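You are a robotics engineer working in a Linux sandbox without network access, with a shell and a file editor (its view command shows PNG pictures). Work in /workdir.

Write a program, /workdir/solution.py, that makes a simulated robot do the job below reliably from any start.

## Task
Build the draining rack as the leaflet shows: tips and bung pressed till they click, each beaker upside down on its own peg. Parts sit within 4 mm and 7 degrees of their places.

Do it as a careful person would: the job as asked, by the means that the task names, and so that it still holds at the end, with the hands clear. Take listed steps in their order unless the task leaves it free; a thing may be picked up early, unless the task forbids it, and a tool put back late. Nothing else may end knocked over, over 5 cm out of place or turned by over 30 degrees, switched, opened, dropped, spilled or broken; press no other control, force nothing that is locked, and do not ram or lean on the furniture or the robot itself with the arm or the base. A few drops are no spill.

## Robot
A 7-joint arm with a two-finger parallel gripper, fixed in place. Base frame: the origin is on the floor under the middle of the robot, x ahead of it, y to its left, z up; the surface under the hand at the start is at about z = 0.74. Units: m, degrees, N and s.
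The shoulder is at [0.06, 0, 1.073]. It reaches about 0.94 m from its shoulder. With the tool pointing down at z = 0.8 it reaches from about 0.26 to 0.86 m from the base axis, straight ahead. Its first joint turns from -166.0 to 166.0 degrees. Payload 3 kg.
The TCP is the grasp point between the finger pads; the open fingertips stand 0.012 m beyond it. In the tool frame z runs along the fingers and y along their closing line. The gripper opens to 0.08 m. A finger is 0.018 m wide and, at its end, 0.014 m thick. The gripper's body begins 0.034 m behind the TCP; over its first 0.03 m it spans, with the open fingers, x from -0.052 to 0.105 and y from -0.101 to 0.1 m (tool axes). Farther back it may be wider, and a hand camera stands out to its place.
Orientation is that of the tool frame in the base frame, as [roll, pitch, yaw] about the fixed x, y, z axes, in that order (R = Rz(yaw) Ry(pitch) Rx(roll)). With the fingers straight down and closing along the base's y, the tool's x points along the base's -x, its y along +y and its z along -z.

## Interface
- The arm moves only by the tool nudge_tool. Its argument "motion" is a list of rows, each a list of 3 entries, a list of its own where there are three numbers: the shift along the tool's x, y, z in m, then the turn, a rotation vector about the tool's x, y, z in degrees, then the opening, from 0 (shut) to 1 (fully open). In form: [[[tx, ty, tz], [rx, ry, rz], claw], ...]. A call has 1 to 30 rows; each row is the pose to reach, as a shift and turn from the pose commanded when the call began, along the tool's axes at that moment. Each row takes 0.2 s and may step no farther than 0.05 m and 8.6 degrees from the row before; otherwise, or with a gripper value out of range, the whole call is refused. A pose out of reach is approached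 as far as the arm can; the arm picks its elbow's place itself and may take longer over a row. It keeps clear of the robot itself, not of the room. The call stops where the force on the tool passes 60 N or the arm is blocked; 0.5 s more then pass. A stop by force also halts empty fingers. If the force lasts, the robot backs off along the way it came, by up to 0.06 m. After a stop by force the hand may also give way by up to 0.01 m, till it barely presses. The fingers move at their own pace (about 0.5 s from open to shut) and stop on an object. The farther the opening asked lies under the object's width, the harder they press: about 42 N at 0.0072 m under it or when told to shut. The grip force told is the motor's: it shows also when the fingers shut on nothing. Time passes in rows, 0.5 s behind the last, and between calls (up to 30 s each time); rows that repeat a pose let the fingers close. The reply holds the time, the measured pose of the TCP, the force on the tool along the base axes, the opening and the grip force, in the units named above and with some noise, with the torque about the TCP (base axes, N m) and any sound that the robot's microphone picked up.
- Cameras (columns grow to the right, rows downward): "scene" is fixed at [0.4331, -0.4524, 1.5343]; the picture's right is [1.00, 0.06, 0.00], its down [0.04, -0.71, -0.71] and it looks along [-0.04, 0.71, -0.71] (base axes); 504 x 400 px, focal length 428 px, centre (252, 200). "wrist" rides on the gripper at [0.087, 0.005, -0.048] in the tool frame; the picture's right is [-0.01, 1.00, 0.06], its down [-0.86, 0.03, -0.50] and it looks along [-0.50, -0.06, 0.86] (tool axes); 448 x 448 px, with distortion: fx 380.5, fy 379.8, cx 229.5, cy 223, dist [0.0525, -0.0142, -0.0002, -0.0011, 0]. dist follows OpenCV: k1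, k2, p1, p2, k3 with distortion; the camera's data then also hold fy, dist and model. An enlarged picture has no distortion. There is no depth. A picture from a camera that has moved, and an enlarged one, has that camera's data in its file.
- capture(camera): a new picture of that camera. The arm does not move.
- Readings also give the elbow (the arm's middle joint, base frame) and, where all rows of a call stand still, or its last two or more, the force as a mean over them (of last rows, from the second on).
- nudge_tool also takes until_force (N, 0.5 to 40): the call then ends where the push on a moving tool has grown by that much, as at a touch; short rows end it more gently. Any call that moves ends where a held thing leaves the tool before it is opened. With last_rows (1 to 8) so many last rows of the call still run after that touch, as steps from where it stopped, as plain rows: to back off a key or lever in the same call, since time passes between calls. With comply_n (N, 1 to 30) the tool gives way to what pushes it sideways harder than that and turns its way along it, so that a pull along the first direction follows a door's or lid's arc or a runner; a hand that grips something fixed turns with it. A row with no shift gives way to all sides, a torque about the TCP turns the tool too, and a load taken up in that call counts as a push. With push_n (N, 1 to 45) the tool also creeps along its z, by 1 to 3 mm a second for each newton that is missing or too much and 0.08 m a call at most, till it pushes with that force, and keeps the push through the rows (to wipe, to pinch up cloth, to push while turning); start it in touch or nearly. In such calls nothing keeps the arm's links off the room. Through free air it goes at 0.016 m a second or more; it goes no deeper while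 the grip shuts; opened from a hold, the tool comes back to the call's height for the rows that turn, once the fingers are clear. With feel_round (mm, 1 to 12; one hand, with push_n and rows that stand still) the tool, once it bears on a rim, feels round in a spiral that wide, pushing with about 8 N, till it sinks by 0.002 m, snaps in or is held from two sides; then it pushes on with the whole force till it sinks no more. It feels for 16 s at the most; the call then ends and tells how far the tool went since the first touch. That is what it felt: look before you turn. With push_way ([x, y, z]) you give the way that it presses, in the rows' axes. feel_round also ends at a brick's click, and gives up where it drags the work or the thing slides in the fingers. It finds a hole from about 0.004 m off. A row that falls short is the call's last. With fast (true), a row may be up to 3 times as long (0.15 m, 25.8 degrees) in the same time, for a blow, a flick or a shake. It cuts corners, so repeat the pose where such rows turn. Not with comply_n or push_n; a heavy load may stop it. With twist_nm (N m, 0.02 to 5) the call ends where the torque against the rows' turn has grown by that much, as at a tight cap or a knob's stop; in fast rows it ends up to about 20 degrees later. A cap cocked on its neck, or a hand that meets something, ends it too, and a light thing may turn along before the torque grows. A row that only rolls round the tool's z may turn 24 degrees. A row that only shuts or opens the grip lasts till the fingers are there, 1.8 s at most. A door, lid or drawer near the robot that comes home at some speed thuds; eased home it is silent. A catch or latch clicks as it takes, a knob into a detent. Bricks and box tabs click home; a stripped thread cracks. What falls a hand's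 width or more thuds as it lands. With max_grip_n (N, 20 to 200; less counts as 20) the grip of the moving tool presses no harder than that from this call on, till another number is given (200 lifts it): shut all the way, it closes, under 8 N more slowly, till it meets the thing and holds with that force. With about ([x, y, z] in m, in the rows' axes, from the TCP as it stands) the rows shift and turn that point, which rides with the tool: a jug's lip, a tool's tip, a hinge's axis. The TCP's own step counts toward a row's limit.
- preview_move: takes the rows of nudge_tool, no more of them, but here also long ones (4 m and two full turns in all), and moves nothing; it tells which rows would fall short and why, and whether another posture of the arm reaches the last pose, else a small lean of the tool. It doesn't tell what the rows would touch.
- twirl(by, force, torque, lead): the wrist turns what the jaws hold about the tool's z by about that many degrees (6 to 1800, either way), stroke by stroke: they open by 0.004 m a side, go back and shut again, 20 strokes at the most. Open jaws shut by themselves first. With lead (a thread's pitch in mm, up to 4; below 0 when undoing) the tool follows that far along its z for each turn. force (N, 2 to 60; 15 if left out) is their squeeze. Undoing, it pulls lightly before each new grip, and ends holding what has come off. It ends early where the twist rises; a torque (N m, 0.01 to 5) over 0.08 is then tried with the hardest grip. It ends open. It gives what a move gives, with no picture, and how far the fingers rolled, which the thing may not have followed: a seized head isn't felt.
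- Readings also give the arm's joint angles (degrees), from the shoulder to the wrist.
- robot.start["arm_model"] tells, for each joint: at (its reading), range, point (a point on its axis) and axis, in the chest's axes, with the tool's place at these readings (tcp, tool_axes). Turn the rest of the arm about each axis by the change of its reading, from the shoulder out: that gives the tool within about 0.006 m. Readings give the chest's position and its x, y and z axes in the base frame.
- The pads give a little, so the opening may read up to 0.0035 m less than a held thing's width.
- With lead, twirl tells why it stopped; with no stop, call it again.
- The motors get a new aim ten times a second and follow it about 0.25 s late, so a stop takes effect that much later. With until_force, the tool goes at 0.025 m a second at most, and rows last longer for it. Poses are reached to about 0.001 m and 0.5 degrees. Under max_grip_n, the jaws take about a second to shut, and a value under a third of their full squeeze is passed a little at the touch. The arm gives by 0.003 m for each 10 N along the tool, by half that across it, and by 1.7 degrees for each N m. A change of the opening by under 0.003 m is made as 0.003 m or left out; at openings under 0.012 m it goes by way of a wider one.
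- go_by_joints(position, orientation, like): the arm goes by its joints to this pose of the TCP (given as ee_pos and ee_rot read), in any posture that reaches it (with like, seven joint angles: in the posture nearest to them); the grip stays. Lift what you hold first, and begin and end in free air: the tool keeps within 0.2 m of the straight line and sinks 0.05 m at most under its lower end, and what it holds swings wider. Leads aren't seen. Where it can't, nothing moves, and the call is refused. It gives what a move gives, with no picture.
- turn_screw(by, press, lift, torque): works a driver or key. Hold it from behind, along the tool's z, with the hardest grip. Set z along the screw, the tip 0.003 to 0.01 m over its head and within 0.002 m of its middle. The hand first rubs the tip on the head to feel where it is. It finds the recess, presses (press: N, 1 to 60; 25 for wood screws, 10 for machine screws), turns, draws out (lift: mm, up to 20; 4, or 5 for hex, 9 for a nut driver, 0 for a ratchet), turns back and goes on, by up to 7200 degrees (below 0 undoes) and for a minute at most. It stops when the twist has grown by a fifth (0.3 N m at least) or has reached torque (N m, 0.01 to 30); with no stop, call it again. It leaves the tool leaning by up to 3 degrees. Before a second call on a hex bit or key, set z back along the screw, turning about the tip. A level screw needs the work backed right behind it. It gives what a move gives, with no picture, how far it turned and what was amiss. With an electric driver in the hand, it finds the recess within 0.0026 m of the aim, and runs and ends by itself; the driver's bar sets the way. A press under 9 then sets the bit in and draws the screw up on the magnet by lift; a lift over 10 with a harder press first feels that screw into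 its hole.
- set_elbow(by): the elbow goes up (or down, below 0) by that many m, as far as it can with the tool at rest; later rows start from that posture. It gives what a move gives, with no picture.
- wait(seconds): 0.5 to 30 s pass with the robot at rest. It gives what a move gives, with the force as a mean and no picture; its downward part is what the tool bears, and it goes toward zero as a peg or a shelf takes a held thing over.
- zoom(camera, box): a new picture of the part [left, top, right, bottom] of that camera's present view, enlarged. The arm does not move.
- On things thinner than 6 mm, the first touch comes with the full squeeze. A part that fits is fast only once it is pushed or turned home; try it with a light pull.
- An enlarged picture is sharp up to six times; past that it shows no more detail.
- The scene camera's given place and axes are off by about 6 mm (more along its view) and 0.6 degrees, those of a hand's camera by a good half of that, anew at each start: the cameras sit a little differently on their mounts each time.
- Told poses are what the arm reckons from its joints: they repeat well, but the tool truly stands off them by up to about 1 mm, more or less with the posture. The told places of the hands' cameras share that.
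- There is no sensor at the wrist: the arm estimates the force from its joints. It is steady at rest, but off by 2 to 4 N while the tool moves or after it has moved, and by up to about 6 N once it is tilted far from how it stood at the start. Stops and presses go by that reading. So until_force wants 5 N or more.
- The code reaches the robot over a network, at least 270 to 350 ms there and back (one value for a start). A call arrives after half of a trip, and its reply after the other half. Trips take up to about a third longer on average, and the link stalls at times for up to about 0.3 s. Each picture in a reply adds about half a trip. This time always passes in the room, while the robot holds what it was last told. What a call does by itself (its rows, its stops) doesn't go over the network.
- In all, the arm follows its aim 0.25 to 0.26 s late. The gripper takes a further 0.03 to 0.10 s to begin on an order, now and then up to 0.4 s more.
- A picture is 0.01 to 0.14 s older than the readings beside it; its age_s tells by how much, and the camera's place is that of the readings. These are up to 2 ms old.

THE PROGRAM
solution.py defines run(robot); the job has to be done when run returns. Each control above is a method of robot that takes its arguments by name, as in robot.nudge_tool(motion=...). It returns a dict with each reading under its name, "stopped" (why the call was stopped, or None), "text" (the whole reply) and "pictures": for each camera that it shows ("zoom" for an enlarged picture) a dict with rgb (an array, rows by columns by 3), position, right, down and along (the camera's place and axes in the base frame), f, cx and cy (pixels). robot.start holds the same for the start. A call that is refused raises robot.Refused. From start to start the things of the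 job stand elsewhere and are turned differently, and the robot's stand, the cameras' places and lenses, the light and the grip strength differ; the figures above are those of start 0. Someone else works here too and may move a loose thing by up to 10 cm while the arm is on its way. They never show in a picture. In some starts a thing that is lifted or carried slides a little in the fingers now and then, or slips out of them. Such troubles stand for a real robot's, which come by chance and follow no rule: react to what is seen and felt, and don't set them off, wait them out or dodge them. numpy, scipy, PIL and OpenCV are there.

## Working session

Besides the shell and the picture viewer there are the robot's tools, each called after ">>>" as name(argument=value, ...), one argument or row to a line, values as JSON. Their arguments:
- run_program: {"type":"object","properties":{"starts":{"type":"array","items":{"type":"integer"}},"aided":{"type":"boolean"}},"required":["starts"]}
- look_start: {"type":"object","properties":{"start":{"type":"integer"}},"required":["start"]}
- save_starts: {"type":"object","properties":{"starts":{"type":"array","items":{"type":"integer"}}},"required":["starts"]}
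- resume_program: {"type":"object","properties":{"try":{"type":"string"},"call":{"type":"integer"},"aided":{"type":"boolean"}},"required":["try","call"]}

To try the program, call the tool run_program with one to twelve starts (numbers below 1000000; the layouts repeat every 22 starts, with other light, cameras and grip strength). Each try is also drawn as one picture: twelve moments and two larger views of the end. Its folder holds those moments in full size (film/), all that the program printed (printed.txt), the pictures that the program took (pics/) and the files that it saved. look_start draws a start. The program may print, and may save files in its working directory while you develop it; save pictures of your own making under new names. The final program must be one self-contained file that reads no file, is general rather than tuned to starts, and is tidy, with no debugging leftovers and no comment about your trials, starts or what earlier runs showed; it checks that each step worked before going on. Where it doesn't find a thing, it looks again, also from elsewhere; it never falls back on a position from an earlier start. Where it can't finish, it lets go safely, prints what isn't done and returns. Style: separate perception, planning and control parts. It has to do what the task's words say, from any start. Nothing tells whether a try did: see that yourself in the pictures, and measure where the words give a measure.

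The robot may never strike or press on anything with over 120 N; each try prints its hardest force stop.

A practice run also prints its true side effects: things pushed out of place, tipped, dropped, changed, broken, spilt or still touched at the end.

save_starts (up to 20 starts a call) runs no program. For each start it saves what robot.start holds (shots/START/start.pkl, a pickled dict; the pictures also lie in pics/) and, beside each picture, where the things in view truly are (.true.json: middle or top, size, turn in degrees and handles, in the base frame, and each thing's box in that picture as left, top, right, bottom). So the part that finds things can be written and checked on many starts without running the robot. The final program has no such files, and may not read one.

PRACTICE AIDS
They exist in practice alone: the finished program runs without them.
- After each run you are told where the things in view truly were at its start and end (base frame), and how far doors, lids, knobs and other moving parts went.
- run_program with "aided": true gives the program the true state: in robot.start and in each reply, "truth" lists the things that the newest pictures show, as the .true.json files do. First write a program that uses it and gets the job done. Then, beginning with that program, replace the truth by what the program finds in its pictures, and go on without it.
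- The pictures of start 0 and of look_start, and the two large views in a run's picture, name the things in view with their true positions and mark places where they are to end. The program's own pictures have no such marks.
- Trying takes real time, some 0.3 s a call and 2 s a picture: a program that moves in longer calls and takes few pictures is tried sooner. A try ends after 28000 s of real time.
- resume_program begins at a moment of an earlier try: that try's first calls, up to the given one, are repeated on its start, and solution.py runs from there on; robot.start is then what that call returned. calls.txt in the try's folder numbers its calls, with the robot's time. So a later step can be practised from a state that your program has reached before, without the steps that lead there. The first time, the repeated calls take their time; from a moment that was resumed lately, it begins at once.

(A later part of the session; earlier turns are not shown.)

```bash
cd /workdir && cat src/40_scene.py
```

```text
# ======================================================================================
# Perception: what is where
# ======================================================================================

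LEAST_QUALITY, LEAST_SCORE = 0.3, 0.24


def rest_poses(kind, fall=(0, 0)):
    """The poses of a part on a tray or the table, at all headings; an upright hoop leans in its holders."""
    lying = max(fall) % 180 > 0
    step = np.clip(0.35 / kind.shape.radius, 6, 20) if lying else 180 if kind.round else 9
    leans = (-6, 0, 6) if kind.name == "hoop" and not lying else (0,)
    return [shifted(kind.shape.resting(turn(Z * yaw) @ turn(Y * lean + (*fall, 0))), Z * 2 * MM)
            for yaw in np.arange(0, 360 if lying else 180, step) for lean in leans]


def track_held(held, view):
    """A held part, given in the tool frame, as the view shows it; it may have slid or swung between the pads."""
    tool = view.tool
    axes = frame(tool[:3, 3], tool_rotation(heading(tool[:3, 1]) - 90))

    def best(slips, spread):
        starts = (axes @ frame(MM * np.array([x, 0, z]), turn(Y * swing)) @ inverse(axes) for x, z, swing in slips)
        return max((refined(held.moved(start @ tool), [view], (), spread, (4, 2.5, 2), axes) for start in starts),
                   key=lambda thing: thing.quality)
    steady = best([(0, 0, 0)], (0.5, 0.6, 0.3, 0.4, 0.5, 0.6))
    slid = best([(0, z, 0) for z in range(-4, 17, 4)], (0.4, 0.6, 3, 0.4, 0.7, 0.6))
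    swung = best(itertools.product((0, -5, 5), (0, 6), range(-20, 21, 10)), (2, 0.6, 3, 0.7, 5, 1))
    note('hand', held.kind.name, 'w %.1f' % (view.opening * 1000), *['| %s q %.2f' % (dpose(held.pose, inverse(tool) @ t.pose), t.quality) for t in (steady, slid, swung)])  # DEV
    scores = [steady.quality if steady.sightings > 0.08 else 1,
              slid.quality - (0.04 if difference(steady.pose, slid.pose)[0] > 2.5 * MM else 0.15),
              swung.quality - (0.14 if difference(steady.pose, swung.pose)[1] > 5 else 0.27)]
    return (steady, slid, swung)[np.argmax(scores)].moved(inverse(tool))


def ground_edges(plane, views, things):
    """Which points of a level grid show an edge that is not one of the things', and which are seen at all."""
    votes, seen = np.zeros((2, *plane.shape[:2]), np.float32)
    for view in views:
        bare = np.uint8(view.clear)
        for thing in things:
            cv2.fillConvexPoly(bare, cv2.convexHull(np.int32(view.project(thing.corners).clip(-9999, 9999))), 0)
        bare = cv2.erode(bare, np.ones((7, 7)))
        edges = np.uint8(np.linalg.norm(np.float32(np.dstack(view.slopes)), axis=2) > 3.5 * 64)
        pixels = view.project(plane)
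        votes += view.sample(cv2.morphologyEx(edges, cv2.MORPH_CLOSE, np.ones((3, 3))) & bare, pixels)
        seen += view.sample(bare, pixels)
    return np.float32(votes > 0.6 * seen), np.float32(seen > 0)


def long_lines(edges, seen):
    """The cells on long straight edges: the rims of the trays and the table's own edges."""
    lines = np.zeros(edges.shape, np.uint8)
    for angle in range(0, 180, 2):
        end = np.rint(32 * toward(angle)[:2]).astype(int)
        line = cv2.line(np.zeros((65, 65), np.uint8), 32 - end, 32 + end, 1)
        for_it, in_all = (cv2.filter2D(layer, -1, line / line.sum()) for layer in (edges, seen))
        lines |= cv2.dilate(np.uint8((for_it > 0.93 * in_all) & (in_all > 0.55)), line)
    inset = cv2.GaussianBlur(np.float32(lines), (0, 0), 2.0)
    return (inset > 0.3) & (inset > 0.93 * cv2.dilate(inset, np.ones((3, 3))))


class Scene:
    """The rack, the leaflet, the rims of the trays and all parts, loose or fitted."""

    def __init__(self, rack, scale, shoulder):
        self.rack, self.level, self.shoulder = rack, rack.pose[2, 3], shoulder
        self.kinds = {kind.name: replace(kind, scale=scale) for kind in PARTS}
        self.leaflet, self.hues = None, []
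        self.loose, self.fitted, self.leans = [], {}, np.zeros((len(PEG_SOCKETS), 3))
        self.first_views, self.first_parts, self.phantoms = [], [], []
        self.table = self.bumps = np.empty((0, 3))

    def things(self, without=()):
        return [thing for thing in (self.rack, self.leaflet, *self.loose, *self.fitted.values())
                if thing and thing not in without]

    def spots(self, centre, reach):
        spots = grid((*centre[:2], self.level), reach, 4 * MM).reshape(-1, 3)
        distances = gaps(spots, self.shoulder)
        return spots[(distances > 0.25) & (distances < 1.0) & (gaps(spots, centre) < reach)]

    def elbow_room(self, spots, without=()):
        """How far each spot is from the nearest bump or thing."""
        taken = np.vstack([self.bumps, *(apply(thing.pose, thing.shape.cloud[::20]) for thing in self.things(without))])
        return cKDTree(taken[:, :2]).query(spots[:, :2])[0]

    def missing(self):
        """The kinds of which not all parts are known."""
        return [kind for kind in self.kinds.values()
                if sum(thing.kind is kind for thing in self.things()) < len(kind.seats)]

    def open_seats(self, kind):
        return [number for number in range(len(kind.seats)) if (kind.name, number) not in self.fitted]

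    def seat(self, kind, number, lean=None):
        """The pose that a part has to get; on a peg, that goes by the peg's lean."""
        seat = self.rack.pose @ frame(np.array(kind.seats[number]) * kind.mm)
        return turned(seat, self.leans[number] if lean is None else lean, self.pivot(number)) if kind.wobbles else seat

    def pivot(self, number):
        return apply(self.rack.pose, np.array([*PEG_SOCKETS[number], PEG_PIVOT]) * self.kinds["peg"].mm)

    def lean(self, part, number):
        """How a peg leans, as a rotation vector, by a sighting of it, of its tip or of its beaker."""
        axis = part.pose[:3, 2] if part.kind.name == "beaker" else unit(part.top - self.pivot(number))
        lean = np.degrees(np.cross(Z, axis))
        return unit(lean) * min(np.linalg.norm(lean), PEG_PLAY)

    def set_lean(self, number, lean):
        self.leans[number] = lean
        for (_, place), part in self.fitted.items():
            if part.kind.wobbles and place == number:
                part.pose = self.seat(part.kind, number)

    def misfit(self, part, number):
        """How far a part is beside and above its seat, and by how many degrees it is tilted or turned."""
        error = inverse(self.seat(part.kind, number, self.lean(part, number))) @ part.pose
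        x, y, z = apply(error, part.shape.middle) - part.shape.middle
        twist = 0 if part.kind.round else wrapped(heading(error[:3, 0]), 180)
        return np.hypot(x, y), z, np.hypot(angle_between(error[:3, 2], Z), twist)

    def sits(self, part, number):
        beside, above, angle = self.misfit(part, number)
        return np.hypot(beside, above) < 3.5 * MM and angle < 6 and (above < 2 * MM or not part.kind.pressed)

    def pairs(self, kind):
        """The loose parts of a kind that may go next, each with the number of an open seat."""
        seats = self.open_seats(kind)
        parts = sorted((part for part in self.loose if part.kind is kind),
                       key=lambda part: gap(part.middle, self.rack.middle))
        if kind.name == "beaker":
            errors = [[wrapped(part.hue - self.hues[number]) ** 2 for part in parts] for number in seats]
            pairs = [(parts[column], seats[row]) for row, column in zip(*linear_sum_assignment(errors))]
        else:
            pairs = list(itertools.product(parts, seats))
        return [(part, number) for part, number in pairs if number == seats[0] or self.astray(part)]

    def astray(self, part):
        """Whether a loose part has fallen over or is on the rack."""
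        foot = apply(inverse(self.rack.pose), [(*part.middle[:2], self.level + 8 * MM)])
        return part.fallen or bool(self.rack.shape.encloses(foot)[0])

    def entered(self, kind):
        """A loose part that sits in its seat or only wants pressing home, with the seat's number; or two Nones."""
        for part, number in self.pairs(kind) if kind not in self.missing() else ():
            beside, above, angle = self.misfit(part, number)
            on_its_way = kind.pressed and beside < 3.5 * MM and angle < 8 and abs(above) < kind.depth * kind.mm
            if on_its_way or self.sits(part, number):
                return part, number
        return None, None

    def accept(self, part, number):
        """Counts a part as fitted."""
        if part.kind.wobbles:
            self.set_lean(number, self.lean(part, number))
        if part.kind.pressed:
            part.pose = self.seat(part.kind, number)
        self.loose.remove(part)
        self.fitted[part.kind.name, number] = part

    def review(self, views):
        """Takes back the fitted parts that are in view and don't sit any more; returns those that are gone."""
        self.find_rack(views)
        gone = []
        for (name, number), part in list(self.fitted.items()):
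            fresh = self.refit(part, views)
            note('review', name, number, 'q %.2f s %.2f' % (fresh.quality, fresh.sightings), np.array(self.misfit(fresh, number)) * (1000, 1000, 1))  # DEV
            if fresh.sightings > 1 and not (self.confirms(fresh, views, part) and self.sits(fresh, number)):
                gone.append(self.fitted.pop((name, number)))
        return gone

    def confirms(self, thing, views, replaced=None):
        """Whether a fitted thing met enough edges, and has the colour that it should have."""
        others = self.things([thing, replaced])
        return thing.quality > LEAST_QUALITY and (not thing.kind or tinted_share(thing, views, others) > 0.4)

    def refit(self, part, views):
        """The best fit of a part near its pose; tall parts are also tried leaning."""
        leans = [0 * X] + [7 * toward(angle) for angle in range(0, 360, 60) if part.shape.high[2] > 0.05]
        fits = [refined(replace(part, pose=turned(part.pose, lean)), views, self.things([part]), (3, 3, 2, 3, 3, 4))
                for lean in leans]
        return max(fits, key=lambda thing: thing.quality + 0.02 * (thing is fits[0]))

    def update(self, part, views):
        """Fits a part to the views again; tells whether it is still there."""
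        fresh = self.refit(part, views)
        if fresh.sightings > 0.2 and self.confirms(fresh, views, part):
            part.pose, part.quality = fresh.pose, fresh.quality
            return True
        return False

    def drop_absent(self, views):
        """Forgets the loose parts whose places are in plain view and empty; returns them."""
        fits = [(part, refined(part, views, self.things(), (2, 2, 1, 1, 1, 2), (4, 1.5))) for part in self.loose]
        absent = [part for part, fresh in fits if fresh.sightings > 0.6 and not self.confirms(fresh, views, part)]
        self.loose = [part for part in self.loose if part not in absent]
        return absent

    def track_peg(self, number, view):
        peg = refined(self.fitted["peg", number], [view], self.things(), (0.3, 0.3, 0.2, 1.5, 1.5, 0.01), (5, 2.5, 1.5),
                      frame(self.pivot(number)))
        note('peg', self.leans[number], self.lean(peg, number), 'q %.2f' % peg.quality)  # DEV
        self.set_lean(number, self.lean(peg, number))

    def track_rack(self, views, guesses=()):
        """Follows the rack, which slides easily, with all that is on it; tells whether it was made out."""
        others = self.things([self.rack])
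        last = shifted(self.rack.pose, Z * (self.level - self.rack.pose[2, 3]))
        starts = [(last, (3, 1.5, 1))] + [(pose, (12, 7, 4, 2, 1)) for pose in (last, *guesses)]
        fits = [refined(replace(self.rack, pose=pose), views, others, (3, 3, 0.5, 0.01, 0.01, 1), reaches)
                for pose, reaches in starts]
        best = max(fits, key=lambda thing: thing.quality)
        note('rack', dpose(self.rack.pose, best.pose), 'q %.2f s %.2f' % (best.quality, best.sightings))  # DEV
        if best.quality < 0.42 or best.sightings < 0.06:
            return False
        motion = best.pose @ inverse(self.rack.pose)
        for thing in (self.rack, *self.fitted.values()):
            thing.pose = motion @ thing.pose
        return True

    def find_rack(self, views):
        """Finds the rack again after it has been moved."""
        if self.track_rack(views):
            return True
        rests = [frame(rotation=turn(Z * yaw) @ self.rack.pose[:3, :3]) for yaw in range(-40, 41, 2)]
        plain = Shape(RACK[:-5], self.kinds["peg"].scale, 2.5)
        return self.track_rack(views, candidates(plain, None, views, self.spots(self.rack.middle, 0.16), rests, 8))

    def find_leaflet(self, views):
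        """Finds the leaflet by its plan of the finished rack, and reads the beakers' colours off it."""
        facing = heading(self.shoulder - self.rack.middle)
        rests = [frame(Z * LEAFLET_FOOT, turn(Z * (facing + 90 + yaw)) @ turn(X * LEAFLET_SLOPE))
                 for yaw in range(-72, 73, 8)]
        panel, sheet = Shape(PANEL), Shape(LEAFLET, spacing=3)
        found = [refined(Thing(panel, pose), views, spread=(4, 4, 1, 0.3, 0.3, 5))
                 for pose in candidates(panel, "vivid", views, self.spots(self.rack.middle, 0.6), rests, 8)]
        found = [refined(Thing(sheet, thing.pose), views, spread=(3, 3, 1, 0.5, 0.5, 2), reaches=(8, 4, 2))
                 for thing in found if thing.quality > 0.45]
        if found:
            self.leaflet = max(found, key=lambda thing: thing.quality)
            discs = [Thing(Shape([Piece([(5, 0, 0), (4, 0.1, 0), (0, 0.1, 0)], at=(*at, 0))]), self.leaflet.pose)
                     for at in PANEL_DISCS]
            self.hues = [mean_hue(disc, views) for disc in discs]

    def score(self, part, views):
        """How well the views bear out a fitted part: by its edges, its colour, and how often it shows."""
        tinted = min(tinted_share(part, views, self.things()) / 0.7, 1)
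        return own_edges(part, views, self.things()) * tinted * min(part.sightings / min(len(views) / 3, 2), 1)

    def right_way_round(self, part, views):
        """The part as fitted, or turned end for end if it can rest like that and accounts for more edges so."""
        self.flip = 0  # DEV
        if not part.fallen and (0, 180) not in part.kind.falls:
            return part
        flipped = self.refit(replace(part, pose=turned(part.pose, 180 * part.pose[:3, 1], part.middle)), views)
        self.flip = flipped.evidence / max(part.evidence, 1e-6)  # DEV
        return flipped if flipped.evidence > part.evidence * (1 + 0.05 * part.pose[2, 2]) else part

    def is_phantom(self, part):
        """Whether the fingers found nothing there, or the same edges showed while the part was elsewhere."""
        if any(part.kind is other.kind and part.overlaps(other) for other in self.phantoms):
            return True
        at_first = [other for other in self.first_parts if other.kind is part.kind]
        if len(at_first) < len(part.kind.seats) or any(map(part.overlaps, at_first)):
            return False
        before = refined(part, self.first_views, [self.rack, *self.first_parts], (2, 2, 1, 1, 1, 2), (3, 1.2))
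        return before.sightings > 1 and before.quality > 0.7 * part.quality

    def guesses(self, kind, views, spots, anyhow):
        """Poses at which a part may be: upright on the spots, or anyhow, also fallen over or on the rack."""
        poses, falls = [], [(0, 0)]
        if anyhow:
            on_rack = spots[self.rack.shape.encloses(apply(inverse(self.rack.pose), spots + Z * 8 * MM))]
            spots = np.vstack([spots, on_rack + Z * 15 * MM, on_rack + Z * 25 * MM])
            poses, falls = [self.seat(kind, number) for number in self.open_seats(kind)], falls + kind.falls
        for fall in falls:
            poses += candidates(kind.shape, kind.tint, views, spots, rest_poses(kind, fall), 2 * len(kind.seats) + 6)
        return poses

    def find_parts(self, views, spots, anyhow):
        """Adds the missing parts that the views show on the spots."""
        found = [refined(Thing(kind.shape, pose, kind), views, self.things(),
                         (4, 4, 4, 8, 8, 8) if anyhow else (4, 4, 2, 4, 4, 5), (6, 4, 2.5, 1.2))
                 for kind in self.missing() for pose in self.guesses(kind, views, spots, anyhow)]
        scores = {part: self.score(part, views) for part in found}
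        self.found = list(scores.items())  # DEV
        for guess in sorted(found, key=scores.get, reverse=True):
            if scores[guess] < 0.17 or guess.kind not in self.missing() or any(map(guess.overlaps, self.things())):
                continue
            part = self.right_way_round(self.refit(guess, views), views)
            if self.score(part, views) > LEAST_SCORE and not self.is_phantom(part):
                note('found', part.kind.name, part.middle * 1000, 'score %.2f>%.2f tilt %.0f flip %.2f' % (scores[guess], self.score(part, views), part.tilt, self.flip))  # DEV
                part.hue = mean_hue(part, views, self.things())
                self.loose.append(part)

    def remember(self, views):
        """Keeps how things stood at first, the bumps on the table (rims, holders of hoops and pegs) and its flat spots."""
        self.first_views, self.first_parts = views, [replace(part) for part in self.loose]
        plane = grid(self.rack.pose[:3, 3] + Z * 7 * MM, 0.74, 2 * MM)
        edges, seen = ground_edges(plane, views, self.things())
        legs = {"hoop": (-28, 28), "peg": (0,)}
        feet = [apply(part.pose, Y * y * part.kind.mm) for part in self.loose for y in legs.get(part.kind.name, ())]
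        holders = [grid((x, y, self.level + 16 * MM), 6 * MM, 4 * MM).reshape(-1, 3) for x, y, _ in feet]
        self.bumps = np.vstack([plane[long_lines(edges, seen)] + Z * 3 * MM, *holders])

        spots = plane[::5, ::5].reshape(-1, 3) - Z * 7 * MM
        plain = (cv2.blur(edges, (71, 71)) < 0.01) & (cv2.blur(seen, (71, 71)) > 0.9)
        corners = np.vstack([thing.corners[:, :2] for thing in self.things()])
        middles = np.array([part.middle[:2] for part in (self.rack, *self.loose)])
        row = np.linalg.svd(middles - middles.mean(axis=0))[2][0]
        beyond = [middles.mean(axis=0) + 0.9 * side * row for side in (1, -1)]
        among, beside = (Delaunay(np.vstack([corners, *more])).find_simplex(spots[:, :2]) >= 0 for more in ([], beyond))
        self.table = spots[(among | (beside & plain[::5, ::5].ravel())) & (gaps(spots, self.shoulder) > 0.3)]
```

```bash
cd /workdir && cat src/50_planning.py
```

```text
# ======================================================================================
# Planning
# ======================================================================================

FULL_OPENING = 80 * MM
PLAY = 9 * MM
WRIST_RADIUS = 0.11
PAD_PLACES = [(0, 0, 0), (0, 6, 0.5), (4, 7, 1.5), (-4, 7, 1.5), (6.3, 9.3, 4), (-6.3, 9.3, 4)]  # tool x, z and cost


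def tool_rotation(yaw, pitch=0.0):
    """Fingers down and the camera looking along the yaw; a pitch swings the fingers toward the camera."""
    return turn(Z * yaw) @ np.diag([-1.0, 1.0, -1.0]) @ turn(Y * pitch)


def box_points(low, high, spacing):
    axes = [np.linspace(a, b, int(np.ceil((b - a) / spacing)) + 1) for a, b in zip(low, high)]
    points = np.stack(np.meshgrid(*axes), axis=-1).reshape(-1, 3)
    return points[np.any((points == low) | (points == high), axis=1)] * MM


FINGER = np.vstack([box_points((-9, 0, -12), (9, 14, 12), 2), box_points((-11, 5, -34), (11, 27, -10), 3)])
HAND = np.vstack([box_points((-22, -102, -58), (22, 102, -34), 5), box_points((-33, -104, -105), (33, 104, -58), 7),
                  box_points((-53, -18, -85), (-22, 18, -38), 5), box_points((22, -26, -90), (116, 32, -33), 5),
                  box_points((-50, -50, -250), (50, 50, -105), 14)])
FINGER_CORNERS, HAND_CORNERS = (points[ConvexHull(points).vertices] for points in (FINGER, HAND))


def finger_points(opening, finger=FINGER):
    finger = finger + Y * opening / 2
    return np.vstack([finger, finger * (1, -1, 1)])


def body_points(opening, held=None):
    """Points on the hand, on the fingers and on what they hold, in the tool frame."""
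    load = [held.corners, apply(held.pose, held.shape.skin)] if held else []
    return np.vstack([HAND, finger_points(opening), *load])


class Kinematics:
    def __init__(self, start):
        model = start["arm_model"]
        chest = frame(start["chest position"], np.array(start["chest axes"]).T)
        self.rest, self.limits = np.array(model["at"]), np.array(model["range"])
        self.points = apply(chest, model["point"])
        self.axes = unit(np.array(model["axis"]) @ chest[:3, :3].T)
        self.tool = chest @ frame(model["tcp"], Rotation.from_matrix(np.array(model["tool_axes"]).T).as_matrix())
        self.shoulder = self.points[0]

    def forward(self, joints):
        """The tool's pose, and a point and the direction of each joint's axis."""
        pose, lines = np.eye(4), []
        for point, axis, angle in zip(self.points, self.axes, joints - self.rest):
            lines.append((apply(pose, point), pose[:3, :3] @ axis))
            rotation = turn(axis * angle)
            pose = pose @ frame(point - rotation @ point, rotation)
        return pose @ self.tool, np.array(lines)

    def path(self, start, end):
        """The tool's poses while all joints turn evenly from one posture to another."""
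        steps = int(np.abs(np.subtract(end, start)).max() / 2) + 2
        return [self.forward(joints)[0] for joints in np.linspace(start, end, steps)]

    def solve(self, pose, reserve=6.0):
        """Joint angles for the pose with the elbow up and well inside all limits, or None."""
        bearing = heading(pose[:3, 3] - self.shoulder)
        joints = np.array([bearing, 20, 0, 100, 0, 60, wrapped(bearing + 135 - heading(pose[:3, 1])) - 45])
        for _ in range(20):
            tool, lines = self.forward(joints)
            error = np.r_[(pose - tool)[:3, 3], 0.2 * cv2.Rodrigues(pose[:3, :3] @ tool[:3, :3].T)[0].ravel()]
            if np.linalg.norm(error) < 1e-4:
                joints[6] = wrapped(joints[6] + 45) - 45
                inside = np.all((joints > self.limits[:, 0] + 5 + reserve) & (joints < self.limits[:, 1] - 5 - reserve))
                return joints if inside and joints[3] > 30 + reserve and joints[5] > 5 + reserve else None
            slopes = np.c_[np.cross(lines[:, 1], tool[:3, 3] - lines[:, 0]), 0.2 * lines[:, 1]].T
            slopes[:, 2] = 0
            step = np.degrees(slopes.T @ np.linalg.solve(slopes @ slopes.T + 1e-5 * np.eye(6), error))
            joints = joints + step * min(1, 25 / np.abs(step).max())
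        return None


class Relief:
    """Height maps of the things round a place, grown by each of some margins (mm)."""

    def __init__(self, things, floor, centre, reach=0.25, step=1, margins=(1, 2, 3, 5, 8, 12, 17)):
        self.corner, self.step, self.margins = centre[:2] - reach, step * MM, margins
        self.size = int(2 * reach / self.step)
        heights = np.full((self.size, self.size), floor, np.float32)
        for thing in things:
            if gap(thing.middle, centre) < 1.5 * reach + thing.shape.radius:
                points = apply(thing.pose, thing.shape.cloud)
                np.maximum.at(heights, self.cells(points), np.float32(points[:, 2]))
        heights[[0, -1]] = heights[:, [0, -1]] = floor
        discs = [np.uint8(np.linalg.norm(grid(np.zeros(3), m // step, 1), axis=2) < m // step + 0.5) for m in margins]
        self.layers = [cv2.dilate(heights, disc) + margin * MM for disc, margin in zip(discs, margins)]

    def cells(self, points):
        return tuple(np.clip((points[:, :2] - self.corner) / self.step, 0, self.size - 1).astype(int).T)

    def room(self, points):
        """The widest margin by which the points clear everything, also on their way straight up."""
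        cells = self.cells(points)
        return max((m for m, layer in zip(self.margins, self.layers) if np.all(points[:, 2] > layer[cells])), default=0)


def spins(kind, pose):
    """The poses in which a part looks as it does in this one."""
    first = heading(pose[2]) if kind.round and abs(pose[2, 2]) < 0.9 else 0
    return np.array([pose @ frame(rotation=turn(Z * (first + spin))) for spin in range(0, 360, 10 if kind.round else 180)])


def grips(part):
    """Yields tool poses in the part's frame, each with the width between the pads and a cost."""
    kind = part.kind
    if part.fallen:
        ways = itertools.product(range(-180, 180, 4), kind.pinches, PAD_PLACES)
    else:
        ways = itertools.product((0, 10, -10, 20, -20, 30, -30, 40, 47), kind.holds, [(0, 0, 0)])
    for pitch, hold, (pad_x, pad_z, pad_cost) in ways:
        for flip in (0, 180) if any(hold.at[:2]) else (0,):
            grip = frame(np.array(hold.at) * kind.mm, tool_rotation(hold.yaw + flip, pitch))
            cost = hold.cost + (pad_cost if part.fallen else abs(pitch) / 20)
            yield grip @ frame((-pad_x * MM, 0, -pad_z * MM)), hold.width * kind.mm, cost


@dataclass
class Seat:
    """A goal at which a part has to get one pose."""
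    pose: np.ndarray

    @property
    def place(self):
        return self.pose[:3, 3]

    def poses(self, kind, grip):
        yield 0, spins(kind, self.pose)


@dataclass
class Spot:
    """A goal on the table, where a part may head any way, tilted about the closing line; the first tilt is best."""
    place: np.ndarray
    tilts: list

    def poses(self, kind, grip):
        headings = np.array([frame(self.place, turn(Z * yaw)) for yaw in range(0, 360, 15)])
        for tilt in self.tilts:
            for sign in (1, -1) if tilt else (1,):
                yield abs(tilt - self.tilts[0]) / 8, headings @ kind.shape.resting(turn(sign * tilt * grip[:3, 1]))


@dataclass
class Transfer:
    """How to move a part to a goal: the tool's pose in the part's frame, and the part's pose at the end."""
    part: Thing
    goal: object
    grip: np.ndarray
    width: float
    end: np.ndarray
    cost: float


class Planner:
    def __init__(self, kinematics, camera, scene):
        self.kinematics, self.camera, self.scene = kinematics, camera, scene

    def overview(self, margin, without=()):
        return Relief(self.scene.things(without), self.scene.level + 15 * MM, self.scene.rack.middle, 0.8, 5, (margin,))

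    def is_free(self, pose, held=None):
        """Whether the hand can get to this pose and has plenty of room there."""
        body = body_points(FULL_OPENING, held)
        return self.kinematics.solve(pose) is not None and self.overview(55).room(apply(pose, body)) > 0

    def route(self, start, goal, body, margin):
        """Poses from above the start to above the goal along which the body's points keep the margin."""
        relief, shoulder = self.overview(margin), self.kinematics.shoulder

        def moved(pose, height, reach):
            outward = (pose[:3, 3] - shoulder) * (1, 1, 0)
            return shifted(pose, Z * max(height - pose[2, 3], 0) - unit(outward) * max(gap(outward, 0 * Z) - reach, 0))

        def clear(poses):
            return all(relief.room(apply(pose, body)) for pose in poses)

        lowest = min(start[2, 3], goal[2, 3])
        options = itertools.product(np.arange(0, 0.46, 0.015), (1.0, 0.7, 0.6, 0.5))
        for rise, reach in sorted(options, key=lambda option: option[0] - 0.2 * option[1]):
            corners = [moved(pose, lowest + rise, r) for pose, r in ((start, 1), (start, reach), (goal, reach), (goal, 1))]
            if not clear(corners):
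                continue
            corners = corners[:1] + [b for a, b in zip(corners, corners[1:]) if not np.allclose(a, b)]
            joints = [self.kinematics.solve(pose, 0.0) for pose in corners]
            if any(angles is None for angles in joints):
                continue
            legs = list(map(self.kinematics.path, joints, joints[1:]))
            if all(map(clear, legs)):
                return legs
        return None

    def viewpoint(self, thing, unlike, distances=(0.26, 0.33, 0.42)):
        """A free pose that shows as much as possible of the thing, from another side than the given pose does."""
        relief, others = self.overview(30), self.scene.things([thing])
        body = body_points(FULL_OPENING)
        old_way = thing.middle - (unlike @ self.camera.in_tool)[:3, 3]
        options = []
        for yaw, tilt, distance in itertools.product(range(0, 360, 20), (10, 25, 38), distances):
            pose = looking_at(self.camera, thing.middle, yaw, tilt, distance)
            if relief.room(apply(pose, body)):
                eye = (pose @ self.camera.in_tool)[:3, 3]
                points = apply(thing.pose, thing.shape.outline(apply(inverse(thing.pose), eye), 30)[0])
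                spread = min(angle_between(old_way, thing.middle - eye), 45) / 45
                turning = difference(pose, unlike)[1] / 360
                options.append((1.5 * hidden_by(others, eye, points).mean() - spread + turning + 2 * distance, pose))
        options.sort(key=lambda option: option[0])
        return next((pose for _, pose in options if self.kinematics.solve(pose) is not None), None)

    def crowding(self, tool, opening, relief, floor):
        """A cost for how little room the hand has in this pose."""
        scene, fingers = self.scene, apply(tool, finger_points(opening))
        finger_room = relief.room(fingers)
        if finger_room < 1:
            return np.inf
        hand = apply(tool, HAND)
        hand_room = min(relief.room(hand), (hand[:, 2].min() - min(floor, scene.level + 4 * MM)) / MM)
        low = hand[hand[:, 2] < scene.level + 22 * MM]
        if len(low) and len(scene.bumps):
            hand_room = min(hand_room, cKDTree(low).query(scene.bumps, distance_upper_bound=0.02)[0].min() / MM - 2)
        if hand_room < 3:
            return np.inf
        cost = 6 * max(1 - finger_room / 8, 0) ** 2 + 8 * max(1 - hand_room / 17, 0) ** 2
        low = fingers[fingers[:, 2] < scene.level + 12 * MM, :2]
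        bumps = scene.bumps[gaps(scene.bumps, tool[:3, 3]) < 0.08, :2]
        if len(low) and len(bumps):
            cost += np.sqrt(np.exp(-(cKDTree(low).query(bumps)[0] / (3 * MM)) ** 2).sum())
        return cost

    def reaches(self, tool, rise):
        """Whether the arm gets to the pose and up from it, with its wrist well clear of everything."""
        joints = self.kinematics.solve(tool)
        if joints is None or self.kinematics.solve(shifted(tool, Z * rise)) is None:
            return False
        wrist = self.kinematics.forward(joints)[1][5, 0]
        points = np.vstack([apply(thing.pose, thing.shape.skin) for thing in self.scene.things()])
        return min(wrist[2] - self.scene.level, np.linalg.norm(points - wrist, axis=1).min()) > WRIST_RADIUS

    def strains(self, tools, width, floor, like=None):
        """Costs for how far tool poses slant and are turned; infinite where the hand would meet the floor."""
        if like is None:
            like = tool_rotation(heading(tools[0, :3, 3] - self.kinematics.shoulder) + 45)
        slants, turns = (np.degrees(np.arccos(np.clip(cosines, -1, 1))) for cosines in
                         (-tools[:, 2, 2], ((tools[:, :3, :3] * like[:3, :3]).sum(axis=(1, 2)) - 1) / 2))
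        fingers, hand = ((tools[:, 2, :3] @ corners.T).min(axis=1) + tools[:, 2, 3]
                         for corners in (finger_points(width + PLAY, FINGER_CORNERS), HAND_CORNERS))
        possible = (slants < 78) & (np.abs(tools[:, 2, 1]) < 0.35) & (fingers > floor + 1.5 * MM) \
            & (hand > self.scene.level + 3 * MM)
        return np.where(possible, (slants / 30) ** 2 + turns / 300, np.inf)

    def easiest(self, poses, grip, width, relief, floor, rise, like=None, limit=np.inf):
        """Of a part's poses the one in which the grip is easiest, after its cost."""
        tools = poses @ grip
        options = [(cost + self.crowding(tools[k], width + PLAY, relief, floor), k)
                   for k, cost in enumerate(self.strains(tools, width, floor, like)) if cost < limit]
        return next(((cost, poses[k]) for cost, k in sorted(options) if cost < limit and self.reaches(tools[k], rise)),
                    (np.inf, None))

    def transfer(self, part, goal, like=None, without=(), limit=np.inf):
        """The easiest way to take the part where it is and to bring it to the goal, or None."""
        others = self.scene.things([part, *without])
        here, there = Relief(others + [part] * part.fallen, 0, part.middle), Relief(others, 0, goal.place)
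        starts, floor = spins(part.kind, part.pose), part.corners[:, 2].min()
        options, best = [], None
        for grip, width, cost in grips(part):
            least = cost + self.strains(starts @ grip, width, floor, like).min()
            for extra, ends in goal.poses(part.kind, grip) if least < limit else ():
                strain = self.strains(ends @ grip, width, goal.place[2]).min()
                options.append((least + extra + strain, cost + extra, grip, width, ends))
        for least, cost, grip, width, ends in sorted(options, key=lambda option: option[0]):
            if least >= limit:
                break
            taking, start = self.easiest(starts, grip, width, here, floor, 0.13, like, limit - cost)
            if start is None:
                continue
            setting, end = self.easiest(ends, grip, width, there, goal.place[2], 0.1, None, limit - cost - taking)
            if end is not None:
                limit, spin = cost + taking + setting, inverse(part.pose) @ start
                best = Transfer(part, goal, spin @ grip, width, end @ inverse(spin), limit)
        return best

    def reorient(self, held, pose, width):
        """The equivalent of the pose that suits the way in which a part now sits in the hand, or None."""
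        there = Relief(self.scene.things(), 0, pose[:3, 3])
        return self.easiest(spins(held.kind, pose), inverse(held.pose), width, there, self.scene.level, 0.1)[1]

    def fingertips_on(self, part):
        """The pose in which the shut fingers stand on top of a part."""
        relief = Relief(self.scene.things([part]), 0, part.top)
        poses = [frame(part.top + Z * 12 * MM, tool_rotation(yaw)) for yaw in range(0, 360, 15)]
        return min(poses, key=lambda pose: (self.kinematics.solve(pose) is None,
                                            self.crowding(pose, 0, relief, self.scene.level)))

    def free_spots(self, part, count):
        """Flat spots where the part is in nobody's way, each after its cost."""
        scene = self.scene
        spots, room = scene.table, scene.elbow_room(scene.table, [part] * part.fallen)
        cost = gaps(spots, part.middle) + 10 * np.maximum(gaps(spots, scene.shoulder) - 0.74, 0)
        cost[room < (part.shape.radius if part.fallen else part.shape.high[0]) + 12 * MM] = np.inf
        for other in scene.things([part, scene.rack, scene.leaflet]):
            wanted = 0.15 if part.fallen or other.shape.high[2] < part.shape.high[2] - 0.025 else 0.11
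            cost += 20 * np.maximum(wanted - gaps(spots, other.middle), 0)
        if part.fallen:
            cost += 15 * np.maximum(0.13 - room, 0)
        for _ in range(count):
            if np.isfinite(cost).any():
                yield cost.min(), spots[cost.argmin()] + Z * 2 * MM
                cost[gaps(spots, spots[cost.argmin()]) < (0.1 if part.fallen else 0.03)] = np.inf

    def parking(self, part, tilts=(0,)):
        """A transfer of the part to a free spot, where it is let go at one of the tilts; or None."""
        best, limit = None, np.inf
        for cost, spot in self.free_spots(part, 3 if part.fallen else 6):
            plan = self.transfer(part, Spot(spot, tilts), limit=limit - 5 * cost)
            if plan:
                best, limit = plan, plan.cost + 5 * cost
        return best

    def way_back(self, held, plan):
        """Where a held part can be put down: where it was taken, or else just as it hangs on a free spot."""
        pose = self.reorient(held, plan.part.pose, plan.width)
        for _, spot in self.free_spots(plan.part, 3):
            if pose is None:
                poses = np.array([shifted(held.shape.resting(tool_rotation(yaw) @ held.pose[:3, :3]), spot)
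                                  for yaw in range(0, 360, 15)])
                there = Relief(self.scene.things(), 0, spot)
                pose = self.easiest(poses, inverse(held.pose), plan.width, there, self.scene.level, 0.1)[1]
        return plan.part.pose if pose is None else pose

    def righting(self, part):
        """A transfer that stands a fallen part up, or turns it from its head onto its side; or None."""
        if part.tilt > 150:
            return self.parking(part, (90, 102, 114) if part.kind.round else (90,))
        return self.parking(part, np.linspace(0, part.kind.rights, 4))

    def clearing(self, part, goal, cost):
        """A transfer that takes away what is most in the way of this part, if that helps much; or None."""
        near = sorted((other for other in self.scene.loose if other is not part and other.kind.stands),
                      key=lambda other: gap(other.middle, part.middle))
        near = [other for other in near[:5] if gap(other.middle, part.middle) < 0.14]
        for count in (1,) if cost < np.inf else (1, 2, 3):
            blocker, limit = None, min(cost - 4, 6) if cost < np.inf else np.inf
            for group in itertools.combinations(near, count):
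                if plan := self.transfer(part, goal, without=group, limit=limit):
                    blocker, limit = group[0], plan.cost
            if blocker:
                return self.parking(blocker)
        return None

    def detour(self, part, goal, cost):
        """What has to be moved before a part goes to its goal, which costs this much as things stand; or None."""
        if not part.fallen:
            return self.clearing(part, goal, cost) if cost > 7 else None
        plan = self.righting(part) if part.kind.stands else None
        if plan or cost < np.inf:
            return plan
        as_it_lies = [min(map(max, part.kind.falls), key=lambda tilt: abs(tilt - part.tilt))]
        spots = [Spot(spot, as_it_lies) for _, spot in self.free_spots(part, 1) if gap(spot, part.middle) > 0.03]
        return spots and (self.transfer(part, spots[0]) or self.clearing(part, spots[0], np.inf))


def looking_at(camera, target, yaw, tilt, distance):
    """The tool pose in which the camera sees the target along the yaw, tilted up from straight down."""
    position, way = camera.in_tool[:3, 3], camera.in_tool[:3, 2]
    rotation = tool_rotation(yaw, heading((way[2], -way[0])) - tilt)
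    return frame(target - rotation @ (position + distance * way), rotation)
```

```bash
cd /workdir && cat src/60_control.py src/90_dev.py build.py sub.py lib.py
```

```text
# ======================================================================================
# Control
# ======================================================================================

ROW_TIME, MOST_ROWS = 0.2, 30
LIGHT_PRESS, FIRM_PRESS, HARD_PRESS = 14, 28, 54


class Setback(Exception):
    """A step did not go as planned."""


class Arm:
    """Moves the tool to poses in the base frame, and keeps track of the pose last commanded."""

    def __init__(self, robot, camera):
        self.robot, self.camera, self.reading = robot, camera, robot.start
        self.kinematics = Kinematics(robot.start)
        self.aim, self.opening = self.pose, self.width

    @property
    def pose(self):
        return tool_pose(self.reading)

    @property
    def width(self):
        return self.reading["grip_width"]

    @property
    def clicked(self):
        return any(sound in self.reading.get("heard", "") for sound in ("snap", "click"))

    def look(self):
        return View(self.robot.capture(camera="wrist")["pictures"]["wrist"], self.camera, self.width)

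    def send(self, poses, **options):
        """Runs one row for each pose; tells whether the tool got through them without a stop."""
        for first in range(0, len(poses), MOST_ROWS):
            chunk = poses[first:first + MOST_ROWS]
            steps = [inverse(self.aim) @ pose for pose in chunk]
            claw = float(np.clip(self.opening / FULL_OPENING, 0, 1))
            rows = [[step[:3, 3].tolist(), turn_vector(step[:3, :3]).tolist(), claw] for step in steps]
            self.reading = self.robot.nudge_tool(motion=rows, **options)
            distance, angle = difference(self.pose, chunk[-1])
            on_course = not self.reading["stopped"] and distance < 1.5 * MM and angle < 0.7
            self.aim = chunk[-1] if on_course else self.pose
            if self.reading["stopped"]:
                return False
        return True

    def follow(self, path, speed=0.22, **options):
        """Goes along the poses, gently at both ends."""
        path = [self.aim, *path]
        spans = [max(distance / speed, angle / 40, 1e-9) for distance, angle in map(difference, path, path[1:])]
        total, ramp = sum(spans), min(0.4, sum(spans))
        times = np.linspace(0, total + ramp, int(np.ceil((total + ramp) / ROW_TIME)) + 1)[1:]
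        done = sum(sign * np.maximum(times - begin, 0) ** 2 for sign, begin in ((1, 0), (-1, ramp), (-1, total)))
        places = np.interp(done / (2 * ramp), np.r_[0, np.cumsum(spans)], np.arange(len(path))) * (1 - 1e-9)
        return self.send([between(path[int(place)], path[int(place) + 1], place % 1) for place in places], **options)

    def move(self, *path, **options):
        if not self.follow(path, **options):
            raise Setback(f"the arm was stopped: {self.reading['stopped']}")

    def swing(self, path):
        """Goes by the joints to the end of a path through free air, which also sets the elbow upright."""
        goal, joints = path[-1], self.kinematics.solve(path[-1], 0.0)
        angles = Rotation.from_matrix(goal[:3, :3]).as_euler("xyz", degrees=True)
        try:
            self.reading = self.robot.go_by_joints(position=goal[:3, 3].tolist(), orientation=angles.tolist(),
                                                   like=joints.tolist())
        except self.robot.Refused:
            self.move(*path)
        self.aim = self.pose if self.reading["stopped"] else goal
        if self.reading["stopped"]:
            raise Setback(f"the arm was stopped: {self.reading['stopped']}")

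    def grip(self, opening, **options):
        self.opening = opening
        self.send([self.aim] * 2, **options)

    def feel_for_hole(self):
        """Rubs the held part on the rim under it till it sinks."""
        way = self.aim[:3, :3].T @ -Z
        self.send([self.aim] * 3, push_n=10, push_way=way.tolist(), feel_round=3)
        self.aim = self.pose

    def press(self, force, travel, home=np.inf):
        """Bears straight down till the force or the travel is reached; tells whether something clicked.

        After a click, or once the tool has sunk as far as home, it presses no more than firmly.
        """
        rest, clicked = self.pose, self.clicked
        for _ in range(14):
            felt, moved = np.array(self.reading["force"]), (self.pose - rest)[:3, 3]
            missing = (min(force, FIRM_PRESS) if clicked or -moved[2] > home else force) - felt[2]
            if missing < 4 or -moved[2] > travel:
                break
            relief = (0.1 * MM * felt - moved) * (1, 1, 0)
            goal = shifted(self.aim, relief - Z * min(0.35 * missing, 6 if felt[2] < 20 else 4) * MM)
            through = self.send([between(self.aim, goal, share) for share in (1 / 3, 2 / 3, 1)])
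            clicked |= self.clicked
            if not through:
                break
            self.aim = goal
        self.follow([frame(self.pose[:3, 3], self.aim[:3, :3])], speed=0.05)
        return clicked or self.clicked
# ---- development only ----
import pickle, time, traceback
np.set_printoptions(precision=1, suppress=True, linewidth=200)
_LOG = open('dev.txt', 'w'); _CALLS = []; _T0 = time.time(); _print = print
def note(*a):
    _print('%3d' % len(_CALLS), *a, file=_LOG, flush=True)
def print(*a):
    note('PRINT', *a); _print(*a)
def dpose(a, b):
    return '%s %s' % ((b - a)[:3, 3] * 1000, turn_vector(b[:3, :3] @ a[:3, :3].T))
class _Spy:
    def __init__(s, r): s.r = r; s.start = r.start; s.Refused = r.Refused
    def __getattr__(s, name):
        def call(**k):
            try: rep = getattr(s.r, name)(**k)
            except s.Refused as e:
                note('REFUSED', name, e); raise
            rec = {a: b for a, b in rep.items() if a != 'pictures'}
            _CALLS.append((name, k, rec))
            if 'ee_pos' in rep:
                std = ('time_s', 'ee_', 'force:', 'wrist_t', 'grip_w', 'finger_f', 'joint a', 'elbow', 'chest', 'joints allow', 'mean force', 'stops so far')
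                extra = [l.split('; the commanded')[0].replace('the force on the tool changed by as much as was asked', 'TOUCH') for l in rep['text'].split('\n') if not l.startswith(std)]
                note('  >', name[:5], len(k.get('motion', '')), {a: b for a, b in k.items() if a not in ('motion', 'position', 'orientation', 'like', 'push_way')} or '',
                     't%.0f' % rep['time_s'], np.array(rep['ee_pos']) * 1000, 'F', np.array(rep['force']), 'w%.1f' % (rep['grip_width'] * 1000), 'g%.0f' % rep['finger_force'], 'j3 %.0f' % rep['joint angles'][2], *extra)
            return rep
        return call
def _wrap(cls, name, fn):
    old = getattr(cls, name)
    def new(self, *a, **k):
        return fn(old, self, *a, **k)
    setattr(cls, name, new)
def _upd(old, self, part, views, *a, **k):
    p = part.pose; r = old(self, part, views, *a, **k)
    note('update', part.kind.name, r, len(views), dpose(p, part.pose), 'q %.2f z %.1f tilt %.1f' % (part.quality, (part.corners[:, 2].min() - self.level) * 1000, angle_between(part.pose[:3, 2], Z)))
    return r
_wrap(Scene, 'update', _upd)
def _conf(old, self, thing, views, *a, **k):
    r = old(self, thing, views, *a, **k)
    if not r: note('unconfirmed', thing.kind and thing.kind.name, thing.middle * 1000, 'q %.2f s %.2f' % (thing.quality, thing.sightings))
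    return r
_wrap(Scene, 'confirms', _conf)
def _fp(old, self, *a, **k):
    r = old(self, *a, **k)
    note('missing', [k.name for k in self.missing()], 'level %.1f' % (self.level * 1000), 'scale %.3f' % self.kinds['peg'].scale, np.array(self.hues))
    return r
_wrap(Scene, 'find_parts', _fp)
def _state(job):
    sc = job.scene
    return dict(n=len(_CALLS), error=job.camera.error, cast=job.camera.cast, told=job.camera.told, scale=sc.kinds['peg'].scale, rack=sc.rack.pose, leaflet=sc.leaflet.pose, table=sc.table, hues=sc.hues,
                loose=[(p.kind.name, p.pose, p.hue) for p in sc.loose], fitted={k: (p.pose, p.hue) for k, p in sc.fitted.items()}, bumps=sc.bumps, leans=sc.leans.copy(), first=[(p.kind.name, p.pose, p.hue) for p in sc.first_parts], first_views=[v.n for v in sc.first_views])
_STATES = []; _HELD = []; _th = track_held
def track_held(held, view):
    _HELD.append((len(_CALLS), held.kind.name, held.pose)); return _th(held, view)
def _take(old, self, plan, *a, **k):
    _STATES.append(_state(self))
    note('TAKE', plan.part.kind.name, plan.part.middle * 1000, type(plan.goal).__name__, 'tilt %.0f>%.0f' % (plan.part.tilt, angle_between(plan.end[:3, 2], Z)), 'cost %.1f pitch %.0f w %.0f' % (plan.cost, angle_between(plan.grip[:3, 2], -Z), plan.width * 1000), 'real %.0f' % (time.time() - _T0))
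    return old(self, plan, *a, **k)
_wrap(Job, 'take', _take)
def _look(old, self):
    v = old(self); v.n = len(_CALLS); return v
_wrap(Arm, 'look', _look)
def _mark(name):
    def f(old, self, *a, **k):
        _STATES.append(_state(self)); name == 'next_move' or note(name.upper(), *[x * 1000 for x in a if isinstance(x, np.ndarray) and x.size == 3])
        return old(self, *a, **k)
    _wrap(Job, name, f)
for _n in 'search_near', 'search_everywhere', 'next_move': _mark(_n)
_run = run
def run(robot):
    try: _run(_Spy(robot))
    except Exception:
        print(traceback.format_exc()[-900:])
    pickle.dump(dict(calls=_CALLS, states=_STATES, held=_HELD, start={k: v for k, v in robot.start.items()}), open('dev.pkl', 'wb'))
    _print('real %.0f s, cpu %.0f s, %d calls' % (time.time() - _T0, time.process_time(), len(_CALLS)))
import glob,sys
dev='final' not in sys.argv
parts=[open(f).read().rstrip()+'\n' for f in sorted(glob.glob('/workdir/src/[1-%s]*.py'%('9' if dev else '8')))]
s='\n\n'.join(parts)
if not dev: s=''.join(l for l in s.splitlines(True) if not l.rstrip().endswith('# DEV'))
for a in sys.argv[1:]:
    if a.endswith('.py'): s+='\n'+open(a).read()
compile(s,'solution.py','exec');open('/workdir/solution.py','w').write(s);print(len(s.splitlines()),'lines')
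def sub(p,a,b):
    p='/workdir/src/'+p if not p.startswith('/') else p
    import glob; p=glob.glob(p+'*')[0]
    s=open(p).read(); assert s.count(a)==1,(p,s.count(a),a); open(p,'w').write(s.replace(a,b))
def between(p,a,z,b):
    import glob; p=glob.glob('/workdir/src/'+p+'*')[0]
    s=open(p).read(); assert s.count(a)==1,(p,s.count(a),a); i=s.index(a); j=s.index(z,i+1) if z else len(s); open(p,'w').write(s[:i]+b+s[j:])
import glob,pickle,time,sys,json,os
os.environ.setdefault('OPENBLAS_NUM_THREADS','1')
for _f in sorted(glob.glob('/workdir/src/[1-8]*.py')): exec(compile(open(_f).read(),_f,'exec'))
from mont import mont
def note(*a): print('   ',*a)
np.set_printoptions(precision=2,suppress=True,linewidth=170)
def draw(view,things,k=2,others=()):
    im=cv2.resize(view.rgb,None,fx=k,fy=k,interpolation=cv2.INTER_CUBIC)
    for t in things:
        _,px,_,_=outline(t.shape,view,inverse(view.pose)@t.pose,[o for o in others if o is not t])
        for u,v in (px+.5)*k-.5: cv2.circle(im,(int(round(u)),int(round(v))),1 if k>1.5 else 0,(255,0,0),-1)
    return im
from PIL import Image
class Run:
    def __init__(s,d):
        s.d=d if os.path.isdir(d) else '/workdir/runs/'+d
        D=pickle.load(open(s.d+'/dev.pkl','rb')); s.calls=D['calls']; s.states=D['states']; s.start=D['start']; s.D=D
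        s.camera=Camera(s.start)
        if s.states:
            st=s.states[0]; s.camera.error=st['error']; s.camera.cast=st['cast']; s.camera.told=st['told']
        files=sorted((f for f in glob.glob(s.d+'/pics/*.png') if not os.path.basename(f).startswith('000')),key=lambda f:int(os.path.basename(f).split('_')[0]))
        s.shots=[i+1 for i,c in enumerate(s.calls) if c[0] in('capture','zoom')]
        if len(files)!=len(s.shots): print('pics',len(files),'shots',len(s.shots))
        s.files=dict(zip(s.shots,files)); s.kin=Kinematics(s.start)
    def reading(s,n):
        while n>0 and 'ee_pos' not in s.calls[n-1][2]: n-=1
        return s.calls[n-1][2] if n else s.start
    def view(s,n):
        j=json.load(open(s.files[n][:-3]+'json')); j['rgb']=np.array(Image.open(s.files[n]).convert('RGB'))
        if 'f' not in j: j['f']=j['fx']
        v=View(j,s.camera,s.reading(n)['grip_width']); v.n=n; return v
    def scene(s,n,views=False):
        st=([t for t in s.states if t['n']<=n] or s.states[:1])[-1]
        sc=Scene(Thing(Shape(RACK,st['scale'],2.5),st['rack']),st['scale'],s.kin.shoulder)
        sc.leaflet=Thing(Shape(LEAFLET,spacing=3),st['leaflet']); sc.table=st.get('table'); sc.hues=st['hues']
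        mk=lambda l:[Thing(sc.kinds[k].shape,p,sc.kinds[k],hue=h) for k,p,h in l]
        sc.first_parts=mk(st.get('first',s.states[0]['loose'])); sc.bumps=st.get('bumps'); sc.leans=st.get('leans',sc.leans)
        if views: sc.first_views=[s.view(m) for m in st['first_views']]
        sc.loose=[Thing(sc.kinds[k].shape,p,sc.kinds[k],hue=h) for k,p,h in st['loose']]
        sc.fitted={k:Thing(sc.kinds[k[0]].shape,p,sc.kinds[k[0]],hue=h) for k,(p,h) in st['fitted'].items()}
        return sc
def save(path,ims,cols):
    h=max(i.shape[0] for i in ims); w=max(i.shape[1] for i in ims); rows=-(-len(ims)//cols)
    M=np.zeros((rows*h,cols*w,3),np.uint8)
    for k,i in enumerate(ims): M[k//cols*h:k//cols*h+i.shape[0],k%cols*w:k%cols*w+i.shape[1]]=i
    Image.fromarray(M).save(path)
def label(im,t):
    im=np.ascontiguousarray(im); cv2.putText(im,str(t),(4,16),0,0.55,(255,255,0),2); return im
```

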